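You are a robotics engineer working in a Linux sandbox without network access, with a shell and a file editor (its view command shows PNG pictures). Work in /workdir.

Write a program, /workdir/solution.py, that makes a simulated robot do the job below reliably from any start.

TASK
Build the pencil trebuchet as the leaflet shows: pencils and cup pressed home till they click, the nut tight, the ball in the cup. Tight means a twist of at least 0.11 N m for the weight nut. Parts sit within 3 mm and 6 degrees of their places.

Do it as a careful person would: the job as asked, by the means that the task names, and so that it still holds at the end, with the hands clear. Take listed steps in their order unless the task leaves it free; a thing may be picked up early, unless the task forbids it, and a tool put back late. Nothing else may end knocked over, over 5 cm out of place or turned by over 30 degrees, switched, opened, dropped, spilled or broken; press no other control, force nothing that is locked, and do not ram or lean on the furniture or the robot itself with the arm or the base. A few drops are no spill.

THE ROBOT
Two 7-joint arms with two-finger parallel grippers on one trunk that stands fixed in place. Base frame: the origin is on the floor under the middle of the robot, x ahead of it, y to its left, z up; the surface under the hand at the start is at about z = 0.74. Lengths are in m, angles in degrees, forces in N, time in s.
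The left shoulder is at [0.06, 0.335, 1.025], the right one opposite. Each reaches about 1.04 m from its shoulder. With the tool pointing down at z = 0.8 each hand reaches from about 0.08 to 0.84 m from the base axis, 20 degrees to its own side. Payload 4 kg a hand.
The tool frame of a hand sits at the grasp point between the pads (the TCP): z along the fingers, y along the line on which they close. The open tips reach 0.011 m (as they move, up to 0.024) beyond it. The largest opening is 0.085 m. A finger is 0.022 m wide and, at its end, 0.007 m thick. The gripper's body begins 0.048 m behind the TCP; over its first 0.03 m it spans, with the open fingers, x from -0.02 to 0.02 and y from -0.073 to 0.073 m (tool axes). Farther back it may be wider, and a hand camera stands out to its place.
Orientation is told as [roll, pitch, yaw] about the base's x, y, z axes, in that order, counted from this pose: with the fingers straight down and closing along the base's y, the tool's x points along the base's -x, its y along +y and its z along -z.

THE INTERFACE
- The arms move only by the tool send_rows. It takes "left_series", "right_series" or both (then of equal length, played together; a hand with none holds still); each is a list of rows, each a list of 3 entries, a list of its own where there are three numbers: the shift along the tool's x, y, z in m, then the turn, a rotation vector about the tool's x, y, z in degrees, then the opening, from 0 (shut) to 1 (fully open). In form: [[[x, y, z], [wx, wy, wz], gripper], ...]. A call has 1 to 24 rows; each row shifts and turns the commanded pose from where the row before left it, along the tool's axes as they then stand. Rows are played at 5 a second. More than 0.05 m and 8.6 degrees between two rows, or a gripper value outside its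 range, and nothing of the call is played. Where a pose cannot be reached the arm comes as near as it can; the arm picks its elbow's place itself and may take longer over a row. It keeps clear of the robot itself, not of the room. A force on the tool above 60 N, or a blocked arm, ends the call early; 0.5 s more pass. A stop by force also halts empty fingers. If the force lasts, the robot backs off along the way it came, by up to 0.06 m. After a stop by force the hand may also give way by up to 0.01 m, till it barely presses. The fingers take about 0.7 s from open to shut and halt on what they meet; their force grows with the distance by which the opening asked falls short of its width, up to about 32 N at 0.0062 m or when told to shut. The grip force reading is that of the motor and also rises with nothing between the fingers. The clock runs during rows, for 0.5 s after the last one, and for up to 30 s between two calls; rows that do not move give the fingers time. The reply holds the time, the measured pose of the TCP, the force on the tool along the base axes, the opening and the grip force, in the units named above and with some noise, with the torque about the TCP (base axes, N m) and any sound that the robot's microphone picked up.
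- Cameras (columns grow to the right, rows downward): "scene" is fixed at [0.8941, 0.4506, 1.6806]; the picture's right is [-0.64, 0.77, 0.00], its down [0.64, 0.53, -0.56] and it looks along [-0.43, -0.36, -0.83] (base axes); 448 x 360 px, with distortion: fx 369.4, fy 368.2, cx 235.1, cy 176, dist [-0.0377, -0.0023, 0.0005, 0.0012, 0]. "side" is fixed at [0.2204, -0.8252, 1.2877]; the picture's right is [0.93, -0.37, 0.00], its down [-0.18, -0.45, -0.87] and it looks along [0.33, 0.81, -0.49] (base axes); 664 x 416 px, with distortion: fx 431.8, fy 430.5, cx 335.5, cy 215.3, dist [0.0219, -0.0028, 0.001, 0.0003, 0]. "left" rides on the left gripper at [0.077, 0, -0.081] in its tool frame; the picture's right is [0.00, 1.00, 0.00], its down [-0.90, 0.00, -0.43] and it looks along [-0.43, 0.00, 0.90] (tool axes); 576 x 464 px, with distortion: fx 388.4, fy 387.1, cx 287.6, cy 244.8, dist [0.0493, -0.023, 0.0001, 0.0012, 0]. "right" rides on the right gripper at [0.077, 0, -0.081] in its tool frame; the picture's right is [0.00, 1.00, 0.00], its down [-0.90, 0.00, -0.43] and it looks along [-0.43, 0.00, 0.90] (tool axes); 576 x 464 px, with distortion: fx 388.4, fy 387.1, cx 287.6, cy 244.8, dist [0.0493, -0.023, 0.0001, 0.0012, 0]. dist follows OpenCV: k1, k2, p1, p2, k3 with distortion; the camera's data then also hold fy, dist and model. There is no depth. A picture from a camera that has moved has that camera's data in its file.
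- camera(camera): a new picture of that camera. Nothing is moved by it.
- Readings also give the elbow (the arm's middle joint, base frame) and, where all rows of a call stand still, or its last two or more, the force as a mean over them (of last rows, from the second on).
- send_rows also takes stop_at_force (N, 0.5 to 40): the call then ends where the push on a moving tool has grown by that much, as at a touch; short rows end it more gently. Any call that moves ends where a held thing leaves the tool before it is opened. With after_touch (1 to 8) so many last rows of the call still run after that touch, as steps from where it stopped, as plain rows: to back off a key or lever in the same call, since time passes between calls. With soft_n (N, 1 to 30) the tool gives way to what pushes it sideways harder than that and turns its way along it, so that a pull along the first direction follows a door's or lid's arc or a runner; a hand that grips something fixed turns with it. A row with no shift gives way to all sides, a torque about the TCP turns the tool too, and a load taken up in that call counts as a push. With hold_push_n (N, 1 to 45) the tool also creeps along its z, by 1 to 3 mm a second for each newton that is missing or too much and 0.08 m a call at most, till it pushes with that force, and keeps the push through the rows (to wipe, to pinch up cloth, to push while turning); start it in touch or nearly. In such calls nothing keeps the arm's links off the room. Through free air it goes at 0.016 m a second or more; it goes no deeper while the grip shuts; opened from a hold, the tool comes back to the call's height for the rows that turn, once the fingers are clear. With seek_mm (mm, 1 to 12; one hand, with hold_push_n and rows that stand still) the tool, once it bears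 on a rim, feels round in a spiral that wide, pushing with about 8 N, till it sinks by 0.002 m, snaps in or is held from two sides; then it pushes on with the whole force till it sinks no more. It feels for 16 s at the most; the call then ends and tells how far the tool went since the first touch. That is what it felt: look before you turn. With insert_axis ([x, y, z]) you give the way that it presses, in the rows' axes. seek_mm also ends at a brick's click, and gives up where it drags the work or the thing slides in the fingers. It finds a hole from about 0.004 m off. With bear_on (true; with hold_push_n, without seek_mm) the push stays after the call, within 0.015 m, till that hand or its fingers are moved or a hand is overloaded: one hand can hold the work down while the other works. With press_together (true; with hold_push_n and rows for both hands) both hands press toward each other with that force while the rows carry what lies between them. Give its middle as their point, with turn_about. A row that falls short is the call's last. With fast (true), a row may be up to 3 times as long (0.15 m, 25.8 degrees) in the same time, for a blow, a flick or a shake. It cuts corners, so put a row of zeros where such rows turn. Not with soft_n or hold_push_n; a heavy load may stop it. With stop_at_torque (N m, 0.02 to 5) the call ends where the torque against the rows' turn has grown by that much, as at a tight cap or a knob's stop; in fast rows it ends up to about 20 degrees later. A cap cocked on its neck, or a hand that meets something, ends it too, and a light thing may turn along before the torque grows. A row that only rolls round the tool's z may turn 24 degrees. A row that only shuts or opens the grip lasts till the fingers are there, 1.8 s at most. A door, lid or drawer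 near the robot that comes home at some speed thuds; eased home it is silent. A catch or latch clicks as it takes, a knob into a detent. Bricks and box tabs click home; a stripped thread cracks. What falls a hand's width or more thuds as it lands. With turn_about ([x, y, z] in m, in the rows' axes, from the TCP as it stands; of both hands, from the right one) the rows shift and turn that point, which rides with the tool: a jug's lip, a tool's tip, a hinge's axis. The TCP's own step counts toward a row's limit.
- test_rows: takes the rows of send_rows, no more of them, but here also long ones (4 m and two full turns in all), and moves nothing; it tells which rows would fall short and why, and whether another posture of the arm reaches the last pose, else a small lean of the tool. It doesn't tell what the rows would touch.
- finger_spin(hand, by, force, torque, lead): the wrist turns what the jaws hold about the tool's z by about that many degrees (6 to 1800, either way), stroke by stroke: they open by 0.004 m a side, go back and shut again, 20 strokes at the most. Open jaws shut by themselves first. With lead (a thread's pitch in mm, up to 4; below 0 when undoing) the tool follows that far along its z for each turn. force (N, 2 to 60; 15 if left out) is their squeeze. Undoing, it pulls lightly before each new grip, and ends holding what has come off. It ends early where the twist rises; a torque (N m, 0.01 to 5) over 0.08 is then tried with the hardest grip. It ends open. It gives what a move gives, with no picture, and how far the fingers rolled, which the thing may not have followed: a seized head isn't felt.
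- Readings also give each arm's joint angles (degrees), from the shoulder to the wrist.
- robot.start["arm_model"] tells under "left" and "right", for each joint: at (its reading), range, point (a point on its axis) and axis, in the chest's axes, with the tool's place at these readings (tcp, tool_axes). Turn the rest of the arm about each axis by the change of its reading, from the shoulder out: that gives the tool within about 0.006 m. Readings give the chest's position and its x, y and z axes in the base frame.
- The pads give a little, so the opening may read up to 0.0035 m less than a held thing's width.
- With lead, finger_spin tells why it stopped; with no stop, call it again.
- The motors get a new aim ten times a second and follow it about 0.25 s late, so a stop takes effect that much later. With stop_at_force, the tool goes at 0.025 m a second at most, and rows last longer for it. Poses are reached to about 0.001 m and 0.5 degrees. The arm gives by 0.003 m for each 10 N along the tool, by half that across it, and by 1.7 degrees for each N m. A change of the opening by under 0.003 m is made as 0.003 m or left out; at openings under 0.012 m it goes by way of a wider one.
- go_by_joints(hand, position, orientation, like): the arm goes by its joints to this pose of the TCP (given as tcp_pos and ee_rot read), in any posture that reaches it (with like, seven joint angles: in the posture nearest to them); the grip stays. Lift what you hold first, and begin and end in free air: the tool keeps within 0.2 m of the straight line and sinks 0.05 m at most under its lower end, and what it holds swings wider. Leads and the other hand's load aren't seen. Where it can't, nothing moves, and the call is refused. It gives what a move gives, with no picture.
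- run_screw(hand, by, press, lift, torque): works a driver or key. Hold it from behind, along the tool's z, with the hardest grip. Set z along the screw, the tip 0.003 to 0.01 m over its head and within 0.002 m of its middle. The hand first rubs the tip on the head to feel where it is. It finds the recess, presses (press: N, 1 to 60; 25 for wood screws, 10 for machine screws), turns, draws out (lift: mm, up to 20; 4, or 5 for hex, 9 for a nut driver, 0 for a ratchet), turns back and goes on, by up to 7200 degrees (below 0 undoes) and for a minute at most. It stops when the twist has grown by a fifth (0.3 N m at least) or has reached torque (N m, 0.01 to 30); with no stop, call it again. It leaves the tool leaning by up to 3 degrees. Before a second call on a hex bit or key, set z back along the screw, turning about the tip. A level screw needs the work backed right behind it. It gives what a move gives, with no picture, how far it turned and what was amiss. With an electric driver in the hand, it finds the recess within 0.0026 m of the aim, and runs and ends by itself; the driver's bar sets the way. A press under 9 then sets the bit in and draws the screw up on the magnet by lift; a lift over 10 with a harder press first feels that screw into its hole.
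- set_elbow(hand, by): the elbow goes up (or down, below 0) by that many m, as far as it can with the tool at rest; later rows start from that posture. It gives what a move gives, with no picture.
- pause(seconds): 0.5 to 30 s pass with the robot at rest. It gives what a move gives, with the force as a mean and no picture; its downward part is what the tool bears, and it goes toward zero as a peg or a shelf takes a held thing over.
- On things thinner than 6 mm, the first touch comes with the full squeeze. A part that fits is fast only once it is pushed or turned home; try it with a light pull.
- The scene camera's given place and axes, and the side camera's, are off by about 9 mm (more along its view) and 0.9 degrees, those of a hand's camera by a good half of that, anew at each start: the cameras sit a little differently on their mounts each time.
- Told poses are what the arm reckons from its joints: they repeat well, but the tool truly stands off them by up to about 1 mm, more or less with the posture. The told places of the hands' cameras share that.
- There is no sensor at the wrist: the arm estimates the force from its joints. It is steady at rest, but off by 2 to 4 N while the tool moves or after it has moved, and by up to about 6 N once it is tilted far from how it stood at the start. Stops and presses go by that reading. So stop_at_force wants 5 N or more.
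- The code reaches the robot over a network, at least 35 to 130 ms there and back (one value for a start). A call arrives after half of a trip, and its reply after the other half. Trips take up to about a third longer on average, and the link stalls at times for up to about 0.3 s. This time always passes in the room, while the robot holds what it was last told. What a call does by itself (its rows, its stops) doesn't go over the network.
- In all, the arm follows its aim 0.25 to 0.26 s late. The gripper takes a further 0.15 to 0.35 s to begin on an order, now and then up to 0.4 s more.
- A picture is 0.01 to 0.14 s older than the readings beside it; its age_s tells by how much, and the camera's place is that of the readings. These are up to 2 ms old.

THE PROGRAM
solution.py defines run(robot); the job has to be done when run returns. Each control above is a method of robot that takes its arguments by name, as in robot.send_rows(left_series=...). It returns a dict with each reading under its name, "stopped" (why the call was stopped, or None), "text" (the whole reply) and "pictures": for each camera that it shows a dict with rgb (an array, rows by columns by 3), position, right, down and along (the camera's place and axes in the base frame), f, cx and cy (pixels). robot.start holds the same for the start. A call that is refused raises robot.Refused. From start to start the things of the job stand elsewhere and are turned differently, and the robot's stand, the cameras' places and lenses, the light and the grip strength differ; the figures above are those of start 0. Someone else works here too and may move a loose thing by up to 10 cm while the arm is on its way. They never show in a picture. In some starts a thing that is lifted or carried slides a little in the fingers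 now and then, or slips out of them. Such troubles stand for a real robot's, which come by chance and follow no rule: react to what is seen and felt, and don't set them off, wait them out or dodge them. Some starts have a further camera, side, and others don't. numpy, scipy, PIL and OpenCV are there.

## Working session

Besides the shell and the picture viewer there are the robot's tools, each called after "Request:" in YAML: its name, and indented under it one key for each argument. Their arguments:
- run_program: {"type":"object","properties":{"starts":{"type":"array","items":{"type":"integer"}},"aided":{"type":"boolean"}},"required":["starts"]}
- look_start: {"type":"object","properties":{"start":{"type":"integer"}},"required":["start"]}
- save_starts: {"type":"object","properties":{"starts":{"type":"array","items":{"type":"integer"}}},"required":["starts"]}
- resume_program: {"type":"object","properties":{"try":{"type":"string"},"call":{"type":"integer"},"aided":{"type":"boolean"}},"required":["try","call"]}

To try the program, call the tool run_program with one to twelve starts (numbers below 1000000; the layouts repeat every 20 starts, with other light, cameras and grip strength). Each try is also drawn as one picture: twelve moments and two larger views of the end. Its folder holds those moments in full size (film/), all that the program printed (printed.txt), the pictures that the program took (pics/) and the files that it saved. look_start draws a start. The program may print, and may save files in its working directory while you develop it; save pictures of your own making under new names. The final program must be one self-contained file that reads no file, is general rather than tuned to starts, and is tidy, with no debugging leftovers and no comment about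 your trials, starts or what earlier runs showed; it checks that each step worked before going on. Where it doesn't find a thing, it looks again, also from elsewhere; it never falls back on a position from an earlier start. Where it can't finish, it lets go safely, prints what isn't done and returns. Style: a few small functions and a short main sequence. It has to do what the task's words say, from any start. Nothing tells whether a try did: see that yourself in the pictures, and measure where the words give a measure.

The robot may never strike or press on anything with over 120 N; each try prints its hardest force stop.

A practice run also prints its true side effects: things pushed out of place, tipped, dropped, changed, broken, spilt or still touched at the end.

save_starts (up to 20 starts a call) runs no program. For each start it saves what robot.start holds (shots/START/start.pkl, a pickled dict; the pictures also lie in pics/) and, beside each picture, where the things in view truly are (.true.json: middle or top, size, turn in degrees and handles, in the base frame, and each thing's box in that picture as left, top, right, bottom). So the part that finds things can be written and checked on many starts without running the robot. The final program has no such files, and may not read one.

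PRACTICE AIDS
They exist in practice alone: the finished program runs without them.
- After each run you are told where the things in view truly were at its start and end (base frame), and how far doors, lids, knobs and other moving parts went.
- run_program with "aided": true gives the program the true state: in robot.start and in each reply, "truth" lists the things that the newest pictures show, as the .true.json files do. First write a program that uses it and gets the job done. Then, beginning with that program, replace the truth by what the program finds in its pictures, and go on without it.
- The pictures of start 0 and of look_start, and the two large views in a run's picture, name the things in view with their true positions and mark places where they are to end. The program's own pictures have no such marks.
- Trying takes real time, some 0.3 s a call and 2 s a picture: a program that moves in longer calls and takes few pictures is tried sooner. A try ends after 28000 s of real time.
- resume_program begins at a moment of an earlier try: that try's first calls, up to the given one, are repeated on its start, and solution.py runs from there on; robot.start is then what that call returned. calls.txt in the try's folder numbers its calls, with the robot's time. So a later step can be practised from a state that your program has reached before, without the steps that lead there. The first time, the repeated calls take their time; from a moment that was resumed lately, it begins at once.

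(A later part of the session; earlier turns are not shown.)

```bash
cd /workdir/src; cat g_carry.py h_job.py
```

```text
# ---------------------------------------------------------------- picking and carrying

NO = 50.0
FRAME = Shape([box(-35, 90, -55, 55, 0, 225), box(-165, -35, -15, 15, 0, 200)])
SQUEEZE = {'grip': 2.0, 'cup': 3.0, 'ball': 3.0}
ANY_TILT = range(-135, 136, 15)


def grasps(kind, tilts, offsets=(0,)):
    """Tool poses in a part's frame, each with the width that it holds and its cost. A tilted hand meets the part near
    the pads' lower corner, so that they reach as far down as they can."""
    found = []
    for (point, width, bites), tilt, offset in product(HOLDS[kind], tilts, offsets):
        lean = np.radians((tilt + 45) % 90 - 45)
        slide = np.clip(16 * np.sin(lean), -6, 6) * (abs(tilt) <= 30 and not offset)
        for rank, bite in enumerate(bites):
            reach = (bite - (11 - abs(slide)) * abs(np.sin(lean))) / np.cos(lean) - tip(width)
            found.append((point @ turn(Y, tilt) @ DOWN @ at(offset + slide, 0, reach), width, 1.5 * rank + abs(tilt) / 12 + width / 20 + abs(offset) / 2))
    return found


def stance_cost(hand, poses, width, heights, backs=(0,)):
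    """What it costs to stand at each pose with the fingers round a width, and at some distances back from it."""
    strain, slant = hand.strain(poses), angle(poses[:, :3, 2], -Z)
    cost = 3 * strain + slant / 60 + (slant / 40) ** 2 + NO * ((strain > 1) | (slant > 62))
    tips, body = envelope(round(width), ROOM)
    for points, low, margins in ((tips, 0.6, (2, 5)), (body, 4.0, (7, 14))):
        for back in backs:
            left = np.flatnonzero(cost < NO)
            placed = apply(poses[left].astype(np.float32), (points - back * Z).astype(np.float32))
            cost[left] += NO * (heights.gap(placed, margins[0]) < low) + 2 * (heights.gap(placed, margins[1]) < low) * (back == 0)
    return cost


def ways_to_take(hands, part, choices, heights):
    """The grasps in which the part can be taken, cheapest first: the cost, the hand, the grasp and its width."""
    turns, ways = SYMMETRY[part.kind], []
    for grasp, width, cost in choices:
        for hand in hands:
            taking = stance_cost(hand, combine(part.pose, turns, grasp), width, heights, (0, 20, 55))
            if taking.min() < NO:
                ways.append((cost + taking.min(), hand, turns[taking.argmin()] @ grasp, width))
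    return sorted(ways, key=lambda way: way[0])


def plan(part, ways, goals, heights):
    """The cheapest of the ways that also brings the part to a goal: its cost, the hand, the grasp, its width and the goal."""
    best, turns = (NO, None, None, None, None), SYMMETRY[part.kind]
    for cost, hand, grasp, width in ways:
        if cost < best[0]:
            giving = stance_cost(hand, combine(goals, turns, grasp), width, heights)
            best = min(best, (cost + giving.min(), hand, grasp, width, goals[giving.argmin() // len(turns)]), key=lambda o: o[0])
    return best


def sight(cell, view, part):
    """Corrects a loose part's place as this camera sees it, and tells whether it was there."""
    view.covers = cell.neighbours(part)
    move, merit = locate(view, [part], [3, 3, 0.3, 0.1, 0.1, 3], 8)
    if merit < (0.42 if view.colour_share(part.kind, move @ part.pose) > 0.3 else 0.62):
        return False
    part.pose = part.origin = move @ part.pose
    return True


def approach(cell, hand, part, grasp, width):
    """Brings the open hand before the part and finds the tool's pose at it. A part that is hidden from there is seen from above first."""
    hand.opening, planned = min(width + 30, 85), part.pose @ grasp
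    before, points = planned @ at(z=-55), apply(part.pose, part.shape.points)
    hidden = unseen(cell.neighbours(part), points, (before @ hand.mount)[:3, 3]).mean() > 0.35
    if not hidden:
        hand.travel(before, cell.room_for(hand))
    if not sight(cell, cell.look_at(hand, part.middle, 150 + part.shape.radius) if hidden else hand.look(), part):
        cell.lose(part)
        hand.shunned.append(planned)
        raise Trouble(f'the {part.kind} is not where it was')
    tool = part.pose @ grasp
    if apart(tool @ at(z=-100), planned @ at(z=-100)) > 6 and stance_cost(hand, tool[None], width, cell.heights(part), (0, 20))[0] >= NO:
        raise Trouble(f'the {part.kind} needs another grasp')
    if hidden:
        hand.travel(tool @ at(z=-55), cell.room_for(hand))
    return tool


def reach_in(hand, tool):
    hand.settle(tool @ at(z=-35), way=-tool[:3, 2])
    if hand.move(shift(tool[:3, 2] * ((tool - hand.pose)[:3, 3] @ tool[:3, 2])) @ hand.aim, 4, stop_at_force=8):
        raise Trouble('the fingers met something on their way in')


def pick(cell, hand, part, grasp, width):
    tool = approach(cell, hand, part, grasp, width)
    cell.lose(part)
    hand.opening, hand.busy, hand.ready, hand.clicked = min(width + 2 * ROOM, 85), True, False, False
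    hand.shunned.append(tool)
    reach_in(hand, tool)
    hand.squeeze(width - SQUEEZE.get(part.kind, width))
    if not (hand.holds and -5 < hand.width - width < 2):
        raise Trouble(f'the fingers missed the {part.kind}')
    hand.shunned.pop()
    held = inv(hand.pose) @ part.pose
    hand.part, hand.held, hand.busy, cell.lost = part, at(y=-(held @ grasp)[1, 3]) @ held, False, None


def check_hold(view, hand):
    """Corrects the held part's pose in the fingers."""
    move, merit = follow(view, hand.part, range(0, 13, 2), [0.3, 0.4, 1.5, 0.7, 3, 0.7], hand.pose)
    if merit < (0.3 if hand.part.kind in ('grip', 'prop') else 0.42):
        raise Trouble(f'the {hand.part.kind} sits badly in the fingers')
    hand.part.pose = move @ hand.part.pose
    hand.held = inv(hand.pose) @ hand.part.pose


def best_turn(cell, hand, goal):
    """The goal, turned so that the hand can bring its part there most easily."""
    goals = combine(goal, SYMMETRY[hand.part.kind])
    tools = goals @ inv(hand.held)
    cost = stance_cost(hand, tools, hand.width, cell.room_for(hand))
    return goals[np.argmin(cost + abs(hand.posture(tools)[2] - hand.posture(hand.aim)[2]) / 150)]


def lower(hand, height, force=6, step=2.4):
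    """Lowers the held part to a height. Tells whether a touch ended that."""
    return hand.move(at(z=height - hand.part.pose[2, 3]) @ hand.aim, step, stop_at_force=force)


def hand_over(cell, hand):
    """From here on the held part is not to be lifted. It counts as lost till it is seen again."""
    cell.lost, hand.part, hand.busy = hand.part or cell.lost, None, True


def let_go(cell, hand):
    hand_over(cell, hand)
    hand.squeeze(min(max(hand.width + 2 * ROOM + 2, hand.opening), 85))
    hand.move(hand.aim @ at(z=-45), 12)
    hand.busy = False


def put_down(cell, hand, goal):
    part, heights = hand.part, cell.room_for(hand)
    hand.travel(at(z=40) @ goal @ inv(hand.held), heights)
    hand.settle(at(z=30) @ goal @ inv(hand.held))
    lower(hand, goal[2, 3] + 2, step=4) or lower(hand, goal[2, 3] - 2, step=1.2)
    let_go(cell, hand)
    part.pose, part.origin, part.sure = goal, goal, False
    cell.loose, cell.lost = cell.loose + [part], None


def free_places(cell, part, rests, hands):
    """Poses in which a part could be left, on level ground about the trays and handy for these hands."""
    heights = cell.heights(part, [Thing('frame', cell.fixtures['base'].pose, FRAME)])
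    rests = np.array([at(z=-apply(T, part.shape.points)[:, 2].min()) @ T for T in rests @ shift(-part.shape.middle)])
    size = int(np.linalg.norm(apply(rests[0], part.shape.points)[:, :2], axis=1).max())
    spots = cell.middle + np.r_[grid(140, 360, 20), grid(200, 180, 20) + [60, 320, 0]]
    spots[:, 2] = heights.under(spots)
    ring = heights.under(spots[:, None] + np.c_[circle() * (size + 6), np.zeros(24)])
    spots = spots[(spots[:, 2] < TABLE + 11) & (heights.under(spots, size + 16) < ring.min(1) + 1)]
    tools = shift(spots + 25 * Z) @ turn(Z, 180) @ DOWN
    cost = 4 * np.min([hand.strain(tools) for hand in hands], 0) + np.linalg.norm(spots - part.middle, axis=1) / 200
    cost += (heights.under(spots, size + 34) > TABLE + 23) + 2 * (heights.under(spots, 90) > TABLE + 70) + np.maximum(330 - spots[:, 0], 0) / 40
    chosen = []
    for spot in spots[np.argsort(cost)]:
        if all(np.linalg.norm(spot - other) > 35 for other in chosen):
            chosen.append(spot)
    return [combine(shift(spot), rests) for spot in chosen[:24]]


def set_aside(cell, part, hands):
    """Moves a part to where these hands can take it well: upright if that can be done, else half way there."""
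    heights = cell.heights(part)
    ways = ways_to_take(cell.hands, part, grasps(part.kind, ANY_TILT, (0, -6, 6)), heights)
    upright = SAME[None] if len(SYMMETRY[part.kind]) > 8 else turn(Z, np.arange(0, 360, 30))
    for rests, tilts in [(upright, (0,)), (lying(X, [90], 45), (-45, 45))]:
        options = []
        for rank, goals in enumerate(free_places(cell, part, rests, hands)):
            for goal in goals if len(options) < 8 * len(goals) else []:
                option = plan(part, ways, [goal], heights)
                onward = option[0] < NO and ways_to_take(hands, Thing(part.kind, goal), grasps(part.kind, tilts), heights)
                if onward:
                    options.append((option[0] + onward[0][0] + rank / 10, *option[1:]))
        if options:
            _, hand, grasp, width, goal = min(options, key=lambda option: option[0])
            pick(cell, hand, part, grasp, width)
            return put_down(cell, hand, best_turn(cell, hand, goal))
    cell.lose(part)
    raise Trouble(f'the {part.kind} cannot be reached')


# ---------------------------------------------------------------- fitting

def align(cell, view, kinds, part, search=5):
    """Moves what is known of the work onto the picture, going by parts of these kinds. Tells whether they were seen."""
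    marks = cell.work(*kinds)
    view.covers = [part] + [thing for thing in cell.work() if thing not in marks]
    move, merit = locate(view, marks, [3, 3, 0.3, 0.1, 0.1, 0.7], search)
    for thing in cell.work() if merit > 0.35 else []:
        thing.pose = move @ thing.pose
    return merit > 0.35


def find_work(cell, hand):
    """Looks for the base round where it stood."""
    base = cell.fixtures['base']
    views = [cell.look_at(hand, base.middle + offset, 460) for offset in (-50 * X, 50 * X)]
    pose, merit = find_fixture(views, base.shape, base.pose, 110, 110)
    move = flat(pose) @ inv(base.pose)
    for thing in cell.work() if merit > 0.3 else []:
        thing.pose = at(z=-move[2, 3]) @ move @ thing.pose


def place_of(cell, step):
    return cell.work(step.on)[0].pose @ step.place


def line_up(cell, hand, step):
    """Holds the part just over where it enters, true to the work as this camera sees it. Returns the part's place."""
    turned = inv(place_of(cell, step)) @ at(z=-step.short) @ best_turn(cell, hand, at(z=step.short) @ place_of(cell, step))
    tool = at(z=step.entry + step.hover) @ place_of(cell, step) @ turned @ inv(hand.held)
    hand.travel(tool @ at(y=step.aside), cell.room_for(hand))
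    view = hand.look()
    check_hold(view, hand)
    if not align(cell, view, step.marks, hand.part):
        find_work(cell, hand)
        raise Trouble(f'the place for the {step.kind} was not to be seen')
    goal = place_of(cell, step) @ turned
    hand.settle(at(z=step.entry + 2.5) @ goal @ inv(hand.held), hand.held[:3, 3])
    return goal


def is_in(cell, hand, step):
    off = (hand.part.pose - place_of(cell, step))[:3, 3]
    return np.linalg.norm(off[:2]) < 5 and off[2] < step.short + step.spare


def set_down(cell, hand, step):
    """Lowers the part onto its seat. Where it stands on the rim it is lifted, and tried a little to each side."""
    level, start = line_up(cell, hand, step)[2, 3], hand.aim
    for offset in [0 * X, *(1.6 * X, -1.6 * X, 1.6 * Y, -1.6 * Y) @ start[:3, :3].T * [1, 1, 0]]:
        if offset.any():
            hand.send(between(hand.aim, start, 4))
            hand.send(shift(offset + np.outer([5, 5, 2.5, 0], Z)) @ start)
        if step.short:
            lower(hand, level + step.short, 10, 4)
        elif not lower(hand, level + 3, step=2.4 if step.entry < 25 else 3.5):
            lower(hand, level - 2.5, step=1.2)
        if is_in(cell, hand, step):
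            return
    raise Trouble(f'the {step.kind} did not go in')


def press(cell, hand, step, force):
    """Pushes the held part down bit by bit till it clicks, or till it stands the whole force at its full depth."""
    home = hand.pose[2, 3] - (hand.part.pose - place_of(cell, step))[2, 3]
    hand_over(cell, hand)
    while not hand.clicked and hand.force[2] < force and hand.pose[2, 3] > home - 8:
        hand.move(at(z=-1.2) @ hand.aim, 1.2)
    if not (hand.clicked or hand.force[2] >= force and hand.pose[2, 3] < home + 1):
        raise Trouble(f'the {step.kind} did not click')


def press_pencil(cell, hand, step):
    if not is_in(cell, hand, step):
        set_down(cell, hand, step)
    press(cell, hand, step, 34)


def screw_on(cell, hand, step):
    """Sets the nut on its thread and turns it till it has stood the twist twice. The hand drifts as it spins, so each
    round begins on the stud's axis."""
    if not is_in(cell, hand, step):
        set_down(cell, hand, step)
    hand_over(cell, hand)
    hand.set_opening(38.0)
    spot, tight = place_of(cell, step)[:3, 3] + (4.5 + tip(26)) * Z, 0
    for _ in range(14):
        hand.settle(shift(spot) @ flat(at(*-hand.pose[:3, 3]) @ hand.pose @ DOWN) @ DOWN)
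        reply = hand.read(hand.robot.finger_spin(hand=hand.name, by=540, force=15, torque=0.15, lead=0.8))
        hand.aim, tight = hand.pose, (tight + 1) * ('torque asked' in reply['text'])
        if tight == 2:
            return
    raise Trouble('the nut did not get tight')


def hold_down(cell, hand):
    """Bears on the nut, so that the throwing arm stays on its prop while the cup is pressed on."""
    heights, nut = cell.room_for(hand), cell.work('nut')[0]
    tools = combine(nut.pose @ at(z=13.7 + tip(10)), ROUND, DOWN)
    tool = tools[stance_cost(hand, at(z=8) @ tools, 10, heights).argmin()]
    hand.opening = 10.0
    hand.travel(at(z=25) @ tool, heights)
    hand.busy = True
    hand.settle(at(z=7) @ tool)
    if not hand.move(at(z=-13) @ hand.aim, 1.2, stop_at_force=6):
        raise Trouble('the nut was not felt')
    for _ in range(2):
        hand.move(at(z=0.3 * (hand.force[2] - 34)) @ hand.aim, 1.2)


def press_cup(cell, hand, step):
    """Presses without a stop at touch, as that would make the other hand give way too."""
    helper, loose = cell.other(hand), not is_in(cell, hand, step)
    if loose:
        line_up(cell, hand, step)
    hold_down(cell, helper)
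    if loose:
        hand.move(at(z=line_up(cell, hand, step)[2, 3] + 2.5 - hand.part.pose[2, 3]) @ hand.aim, 1.2)
    press(cell, hand, step, 16)
    let_go(cell, hand)
    helper.move(helper.pose, 3)
    let_go(cell, helper)


def centre_arm(cell):
    """The axle has some play between the blocks. Where the throwing arm has slid aside, the closing fingers bring it back,
    and ease it off the prop for a moment so that it stays there."""
    arm = cell.work('arm')[0]
    ways = ways_to_take(cell.hands, arm, grasps('arm', (0, -15, 15)), cell.heights(arm))
    for _, hand, grasp, width in ways[:1] * 3:
        hand.opening = width + 30
        hand.travel(arm.pose @ grasp @ at(z=-55), cell.room_for(hand))
        view = hand.look()
        align(cell, view, ['block'], arm)
        view.covers, arm.pose = cell.work('block', 'weight', 'nut'), cell.fixtures['base'].pose @ PIVOT
        move, merit = locate(view, [arm], [1, 2, 0.3, 0.1, 0.1, 1], 4, arm.pose)
        if merit < 0.35 or abs((inv(arm.pose) @ move @ arm.pose @ np.array([STUD, PEG]))[:, 1, 3]).max() < 1.5:
            return
        hand.opening, hand.busy = width + 2 * ROOM, True
        reach_in(hand, arm.pose @ grasp)
        hand.squeeze(0)
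        hand.send(shift(np.outer([1.5, 3, 3, 3, 1.5, 0], Z)) @ hand.aim)
        let_go(cell, hand)


# Heights over a part's place: where it enters, how far up it may stop and yet be in, and from where it slides down by itself.
Step = namedtuple('Step', 'kind on place entry spare seat marks short hover aside', defaults=(0, 22, 0))
TOP, PIVOT = 159.5, at(z=170.6)

STEPS = [
    *(Step('pencil', 'base', shift(hole) @ at(z=TOP - 175), 15.5, 8, press_pencil, ['base'], hover=8, aside=14) for hole in HOLES),
    *(Step('grip', 'base', shift(hole) @ at(z=17), TOP, 40, set_down, ['pencil'], short=72) for hole in HOLES),
    *(Step('brace', 'base', at(x, 0, 39.5) @ turn(Z, 90), TOP - 34, 30, set_down, ['pencil'], short=30) for x in (24, -24)),
    *(Step('block', 'base', at(0, y, TOP - 18.3), 18.3, 7, set_down, ['pencil']) for y in (42, -42)),
    Step('prop', 'base', SOCKET @ at(z=-7), 7, 3.5, set_down, ['base']),
    Step('arm', 'base', PIVOT, 12, 3.5, set_down, ['block']),
    *(Step('weight', 'arm', STUD @ at(z=13.8 + 9 * i), 44.6 - 9 * i, 12, set_down, ['arm']) for i in range(3)),
    Step('nut', 'arm', STUD @ at(z=36.3), 17.6, 13, screw_on, ['arm']),
    Step('cup', 'arm', PEG @ at(z=2.6), 5.1, 2.5, press_cup, ['arm']),
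    Step('ball', 'cup', at(z=20), 12, 3.5, set_down, ['cup', 'arm'], short=6.5)]


# ---------------------------------------------------------------- the job

def stuck_at_place(cell, step):
    """Looks for a part at or right over its place, and lists it. Tells whether it was there."""
    goal = place_of(cell, step)
    views = views_of(cell, Thing(step.kind, goal))
    pose, merit = max((refine(views, SHAPES[step.kind], at(z=rise) @ goal, [1.5, 1.5, 1.5, 2, 2, 2], (5, 3, 2, 2))
                       for rise in np.arange(0, step.entry + 7, 3)), key=lambda found: found[1])
    part = Thing(step.kind, pose)
    if merit > 0.45 and pose[2, 3] > goal[2, 3] - 2 and is_new(cell, part):
        cell.loose.append(part)
    return part in cell.loose


def find_again(cell, step):
    """Looks for the part whose pose is in doubt: over its place, where it came from, and then on the table."""
    part = cell.lost
    near_place, near_origin = (np.linalg.norm((pose - part.pose)[:2, 3]) < 60 for pose in (place_of(cell, step), part.origin))
    if not (near_place and stuck_at_place(cell, step) or near_origin and examine(cell, Thing(part.kind, part.origin))):
        search(cell, part.kind, part.middle)
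    cell.lost = None


def fetch(cell, step):
    """Takes a part for the step, in a grasp in which it can be fitted. Returns the hand that holds it."""
    goal = at(z=step.short) @ place_of(cell, step)
    hands = [cell.nearest(goal[:3, 3])] if step.kind == 'cup' else cell.hands
    choices = grasps(step.kind, {'pencil': ANY_TILT, 'cup': (0, -15, 15)}.get(step.kind, (0, -15, 15, -30, 30)))
    for _ in range(12):
        if not any(part.kind == step.kind for part in cell.loose):
            search(cell, step.kind, goal[:3, 3])
        maps = [(part, cell.heights(part)) for part in cell.loose if part.kind == step.kind]
        options = [(plan(part, ways_to_take(hands, part, choices, heights), [goal], heights), part) for part, heights in maps]
        (cost, hand, grasp, width, _), part = min(options, key=lambda option: option[0][0] - 2 * option[1].sure)
        if not part.sure:
            cell.lose(part)
            find_again(cell, step)
        elif cost < NO:
            pick(cell, hand, part, grasp, width)
            hand.ready = True
            return hand
        else:
            set_aside(cell, part, hands)
    raise Trouble(f'the {step.kind} cannot be taken')


def confirm(cell, hand, step):
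    """Checks by eye that the part which was let go sits in its place."""
    view, part = hand.look(), Thing(step.kind, place_of(cell, step))
    align(cell, view, step.marks, part, 4)
    view.covers, part.pose = cell.work(), place_of(cell, step)
    move, merit = locate(view, [part], [1, 1, 1, 0.3, 0.3, 0.7], 2)
    if merit < 0.35 or apart(move @ part.pose, part.pose) > 3:
        raise Trouble(f'the {part.kind} is not in its place')
    part.pose = move @ part.pose if part.kind == 'arm' else part.pose
    cell.built, cell.lost = cell.built + [part], None


def put_back(cell):
    """Returns a part that is held in no fit way to where it came from."""
    for hand in cell.hands:
        if hand.part and not hand.ready:
            put_down(cell, hand, hand.part.origin)


def fit_part(step, cell):
    put_back(cell)
    if cell.lost:
        find_again(cell, step)
    for part in cell.loose:
        if part.kind == step.kind and step.seat is set_down and apart(part.pose, place_of(cell, step)) < 3:
            cell.loose.remove(part)
            return cell.built.append(Thing(part.kind, place_of(cell, step)))
    hand = next((hand for hand in cell.hands if hand.part), None) or fetch(cell, step)
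    step.seat(cell, hand, step)
    if hand.part or hand.busy:
        let_go(cell, hand)
    confirm(cell, hand, step)


def back_off(cell):
    """Gets both hands clear of the work. A part that is still held stays in the hand."""
    for hand in sorted(cell.hands, key=lambda hand: not hand.part):
        with suppress(Trouble, hand.robot.Refused):
            if hand.part:
                hand.squeeze(hand.opening)
            if hand.part and hand.holds:
                hand.move(at(z=12) @ hand.aim, 3, stop_at_force=15)
            elif hand.part or hand.busy:
                let_go(cell, hand)


def insist(cell, name, task):
    """Tries till the task is done, and tells whether it is. After every third try a held part is taken anew."""
    for hand in cell.hands:
        hand.shunned = []
    for count in range(1, 13):
        try:
            task(cell)
            return True
        except (Trouble, cell.left.robot.Refused) as trouble:
            print(f'Try {count} to {name}: {trouble}.')
            back_off(cell)
            for hand in cell.hands:
                hand.ready &= count % 3 > 0
    return False


JOB = [('find the parts', survey), *((f'fit the {step.kind}', partial(fit_part, step)) for step in STEPS), ('centre the arm', centre_arm)]


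def run(robot):
    cv2.setNumThreads(1)
    cell, todo = Cell(robot), list(JOB)
    while todo and insist(cell, *todo[0]):
        todo.pop(0)
    with suppress(Trouble, robot.Refused):
        put_back(cell)
    for hand in cell.hands:
        with suppress(Trouble, robot.Refused):
            cell.park(hand)
    print('Not done: ' + ', '.join(name for name, _ in todo) + '.' if todo else 'The trebuchet is built.')
```

```bash
cd /workdir/src; cat a_geom.py b_parts.py
```

```text
"""Builds the pencil trebuchet with two arms and their hand cameras.

Every part is a small solid model. Its pose comes from fitting the model's edges to pictures, and the
same models make the height map on which grasps and paths are planned. Lengths are in mm, angles in degrees.
"""
from collections import namedtuple
from contextlib import suppress
from functools import lru_cache, partial
from itertools import product

import cv2
import numpy as np
from scipy.optimize import least_squares
from scipy.spatial.transform import Rotation

X, Y, Z = np.eye(3)
SAME = np.eye(4)
TABLE = 740.0


class Trouble(Exception):
    """A step did not go as planned."""


# ---------------------------------------------------------------- poses

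def unit(v):
    return v / (np.linalg.norm(v, axis=-1, keepdims=True) + 1e-12)


def shift(p):
    T = np.tile(SAME, np.shape(p)[:-1] + (1, 1))
    T[..., :3, 3] = p
    return T


def at(x=0.0, y=0.0, z=0.0):
    return shift([x, y, z])


def turn(axis, angle=1.0):
    v = np.multiply.outer(np.asarray(angle, float), axis)
    T = shift(0 * v)
    T[..., :3, :3] = Rotation.from_rotvec(v.reshape(-1, 3), degrees=True).as_matrix().reshape(v.shape + (3,))
    return T


def nudge(v):
    T = shift(v[:3])
    T[:3, :3] = cv2.Rodrigues(np.radians(v[3:6]))[0]
    return T


def inv(T):
    return np.linalg.inv(T)


def apply(T, points):
    return points @ np.swapaxes(T[..., :3, :3], -1, -2) + (T[..., None, :3, 3] if T.ndim > 2 else T[:3, 3])


def rotvec(T):
    return Rotation.from_matrix(T[..., :3, :3]).as_rotvec(degrees=True)


def angle(a, b):
    return np.degrees(np.arccos(np.clip(np.sum(a * b, -1), -1, 1)))


def apart(A, B):
    return np.linalg.norm(A[..., :3, 3] - B[..., :3, 3], axis=-1)


def combine(*families):
    """Every product of one pose from each family."""
    poses = SAME[None]
    for family in families:
        poses = (poses[:, None] @ np.reshape(family, (-1, 4, 4))).reshape(-1, 4, 4)
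    return poses


# ---------------------------------------------------------------- solid models

class Solid:
    """A convex body: an anticlockwise outline, scaled at a row of heights."""

    def __init__(self, outline, profile, T=SAME):
        outline = np.array(outline, float)
        V = np.array([apply(T, np.c_[outline * k, np.full(len(outline), z)]) for k, z in profile])
        W = np.roll(V, -1, 1)
        side = unit(np.cross(W[:-1] - V[:-1], V[1:] - V[:-1]))
        cap = np.broadcast_to(T[:3, 2], side[:1].shape)
        N = np.concatenate([-cap, side, cap])
        planes = np.dstack([N, -np.sum(N * np.concatenate([V[:1], V]), 2)])
        self.planes = np.vstack([planes[0, :1], *planes[1:-1], planes[-1, :1]])
        self.corners = V.reshape(-1, 3)
        a, b = np.vstack([*V, *V[:-1]]), np.vstack([*W, *V[1:]])
        n1, n2 = np.vstack([*N[:-1], *np.roll(side, 1, 1)]), np.vstack([*N[1:], *side])
        count = np.ceil(np.linalg.norm(b - a, axis=1) ** 0.75 / 1.6).astype(int)
        i = np.repeat(np.arange(len(a)), count)
        t = np.concatenate([(np.arange(c) + 0.5) / c for c in count])[:, None]
        self.edges = np.stack([a[i] + t * (b - a)[i], unit(b - a)[i], n1[i], n2[i]], 1)

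    def depth(self, points):
        return points @ self.planes[:, :3].T + self.planes[:, 3]


def circle(n=24):
    a = np.arange(n) * 2 * np.pi / n
    return np.c_[np.cos(a), np.sin(a)]


def lathe(*profile, T=SAME):
    return Solid(circle() * 1.006, profile, T)


def rod(r, z0, z1, T=SAME):
    return lathe((r, z0), (r, z1), T=T)


def prism(outline, z0, z1, T=SAME):
    return Solid(outline, [(1, z0), (1, z1)], T)


def box(x0, x1, y0, y1, z0, z1, T=SAME):
    return prism([(x0, y0), (x1, y0), (x1, y1), (x0, y1)], z0, z1, T)


def rim(r, T):
    """The edge of a hole in a face that looks along z."""
    c = np.c_[circle(), np.zeros(24)]
    up = np.tile(T[:3, 2], (24, 1))
    return np.stack([apply(T, c * r), np.cross(up, c @ T[:3, :3].T), up, 0 * up], 1)


class Shape:
    """Solids and hole rims. Each edge sample holds its place, its direction and the normals of its two faces."""

    def __init__(self, solids, rims=()):
        self.solids = solids
        bare = []
        for solid in solids:
            edges = solid.edges
            for other in solids:
                if other is not solid:
                    edges = edges[other.depth(edges[:, 0]).max(1) > 0.01]
            bare.append(edges)
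        self.edges = np.concatenate(bare + list(rims))
        self.points = self.edges[:, 0]
        self.middle = (self.points.min(0) + self.points.max(0)) / 2
        self.radius = np.linalg.norm(self.points - self.middle, axis=1).max()

    def hides(self, points, eye, grow=-0.15):
        hidden = np.zeros(len(points), bool)
        for solid in self.solids:
            a, b = solid.depth(points) - grow, solid.depth(eye) - grow
            t = a / (a - b + 1e-12)
            hidden |= ~((a > 0) & (b > 0)).any(1) & (np.where(a > 0, t, 0).max(1) < np.where(b > 0, t, 1).min(1))
        return hidden

    def contour(self, eye):
        """The edge samples that show from the eye."""
        P, _, n1, n2 = self.edges.transpose(1, 0, 2)
        f1, f2 = np.sum(n1 * (eye - P), 1) > 0, np.sum(n2 * (eye - P), 1) > 0
        edges = self.edges[(f1 != f2) | (f1 & (np.sum(n1 * n2, 1) < 0.88))]
        sunk = ~edges[:, 3].any(1)
        return edges[~self.hides(edges[:, 0] + 3 * unit(eye - edges[:, 0]) * sunk[:, None], eye)]


# ---------------------------------------------------------------- the things of the job

HOLES = np.array([[24.0 * i, 42 * j, 0] for i in (-1, 1) for j in (-1, 1)])
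SOCKET, STUD, PEG = at(70), at(70), at(-149)
ACROSS = turn(X, 90)
RACK = [at(115, y) for y in (-78, -26, 26, 78)]
PEAK = [(4, 25.4), (19.6, 25.4), (11, 38.5), (7.5, 38.5), (4, 31.6)]

FLIP, HALF, ROUND = turn(X, [0, 180]), turn(Z, [0, 180]), turn(Z, np.arange(0, 360, 15))

SHAPES = {
    'base': Shape([box(-125, 125, -70, 70, -20.3, 0)], [rim(4.2, shift(h - Z)) for h in HOLES] + [rim(14.6, SOCKET)]),
    'left tray': Shape([box(-150, 150, -110, 110, -9, 0), box(100, 130, -100, 100, 0, 26)]
                       + [rod(3.4, 0, 11.4, at(-65) @ slot) for slot in RACK]
                       + [box(-84.5, 6, y - 4, y + 4, 0, 8.4) for y in (5, 55)]),
    'right tray': Shape([box(-150, 150, -110, 110, -9, 0), box(55, 65, 43, 75, 0, 11), box(-65, -55, 43, 75, 0, 15),
                         rod(10.5, 0, 4, at(-95, -5)), rod(17.3, 0, 4.3, at(110, -70))]),
    'leaflet': Shape([box(0, 297, -210, 210, -2, 0, at(z=5) @ turn(Y, -60))]),
    'pencil': Shape([rod(3.55, 0, 156.3), rod(3.7, 156.3, 167.2), rod(3.3, 167.2, 174.2)]),
    'grip': Shape([rod(7.9, -17, 17)], [rim(4.5, side @ at(z=17)) for side in FLIP]),
    'brace': Shape([box(-55, 55, -10, 10, -5.5, 5.5)], [rim(4.4, side @ at(x, 0, 4.4)) for side in FLIP for x in (-42, 42)]),
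    'block': Shape([box(-35, 35, -9, 9, 0, 25.4)] + [prism(PEAK, -9, 9, side @ ACROSS) for side in HALF],
                   [rim(5.7, at(x) @ FLIP[1]) for x in (-24, 24)]),
    'prop': Shape([lathe((13.8, 0), (13.8, 10), (7.6, 14.2)), rod(5.6, 14.2, 157), lathe((6.1, 157), (8.8, 163), (8.8, 171))]),
    'arm': Shape([box(-20, 89.8, -8.8, 8.8, -5.8, 5.8), box(-158, -20, -5.8, 5.8, -2.6, 2.6), rod(3.3, -55, 55, ACROSS),
                  rod(6.9, 26.9, 31.1, ACROSS), rod(6.9, -31.1, -26.9, ACROSS),
                  rod(17, 5.8, 9.3, STUD), lathe((3, 9.3), (3, 52.7), (2, 53.9), T=STUD), rod(2.8, 2.6, 7.7, PEG)]),
    'weight': Shape([rod(16.7, -4.5, 4.5)], [rim(3.6, side @ at(z=3.4)) for side in FLIP]),
    'nut': Shape([rod(6.8, 0, 5), rod(12.9, 5, 13.7)], [rim(3.4, at(z=13.2)), rim(3.4, FLIP[1])]),
    'cup': Shape([rod(7, 0, 6.8), rod(14.9, 6.8, 20.1)], [rim(13.4, at(z=20.1))]),
    'ball': Shape([lathe(*[(11 * np.cos(a), 11 * np.sin(a)) for a in np.radians(np.arange(-80, 81, 20))])]),
}

# Ranges of hue and of saturation (%), once the picture is balanced on the base's wood.
COLOURS = {'pencil': (70, 165, 25, 100), 'grip': (18, 35, 58, 100), 'brace': (38, 56, 14, 36), 'block': (200, 235, 35, 100),
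           'prop': (-10, 20, 35, 100), 'arm': (33, 43, 26, 45), 'weight': (-60, 300, 0, 18), 'nut': (43, 64, 32, 100),
           'cup': (43, 62, 40, 100), 'ball': (34, 45, 39, 60)}


def lying(axis, tilts, step, span=360):
    return combine(turn(Z, np.arange(0, span, step)), turn(axis, tilts))


# The ways in which a loose part may rest.
RESTS = {'pencil': lying(X, [90], 4), 'prop': np.r_[FLIP, lying(X, [88], 4)], 'arm': lying(X, [0, -20, 20], 4),
         'brace': lying(X, [0, -30, 30, 90], 6, 180), 'ball': SAME[None],
         'block': np.r_[lying(X, range(-180, 180, 30), 10, 180), lying(Y, [90], 15)],
         **dict.fromkeys(['grip', 'weight'], np.r_[[SAME], lying(X, range(18, 91, 18), 20)]),
         **dict.fromkeys(['nut', 'cup'], np.r_[FLIP, lying(X, range(20, 161, 20), 30)])}

COUNTS = {'pencil': 4, 'prop': 1, 'arm': 1, 'brace': 2, 'grip': 4, 'block': 2, 'nut': 1, 'cup': 1, 'weight': 3, 'ball': 1}

# The turns that leave a part the same.
SYMMETRY = {'pencil': ROUND, 'grip': combine(ROUND, FLIP), 'brace': combine(HALF, FLIP), 'block': HALF, 'prop': ROUND,
            'arm': SAME[None], 'weight': combine(ROUND, FLIP), 'nut': ROUND, 'cup': ROUND, 'ball': ROUND}

# Where the pads may meet a part (they close along y), its width there, and how far the tips may reach past that point.
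HOLDS = {'pencil': [(at(z=158), 7.2, [16, 2.5, 0.5])], 'grip': [(at(z=12), 15.8, [9, 5, 2]), (SAME, 15.8, [10, 6])], 'brace': [(SAME, 20, [6, 3])],
         'block': [(at(z=14), 18, [9, 4, 0]), (at(z=13) @ turn(Z, 90), 70, [9, 5, 2])], 'prop': [(at(z=167), 17.6, [16, 7, 4])],
         'arm': [(at(x) @ side, 17.6, [6, 3]) for x in (22, 36) for side in HALF], 'weight': [(SAME, 33.4, [3.3, 1.5, 0, -1.5])],
         'nut': [(at(z=9.5), 26, [5, 2.5, 0.5])], 'cup': [(at(z=13.5), 29.8, [6, 2])], 'ball': [(SAME, 22, [4])]}


class Thing:
    def __init__(self, kind, pose, shape=None, sure=True):
        self.kind, self.pose, self.origin, self.shape, self.sure = kind, pose, pose, shape or SHAPES[kind], sure

    @property
    def middle(self):
        return apply(self.pose, self.shape.middle)
```

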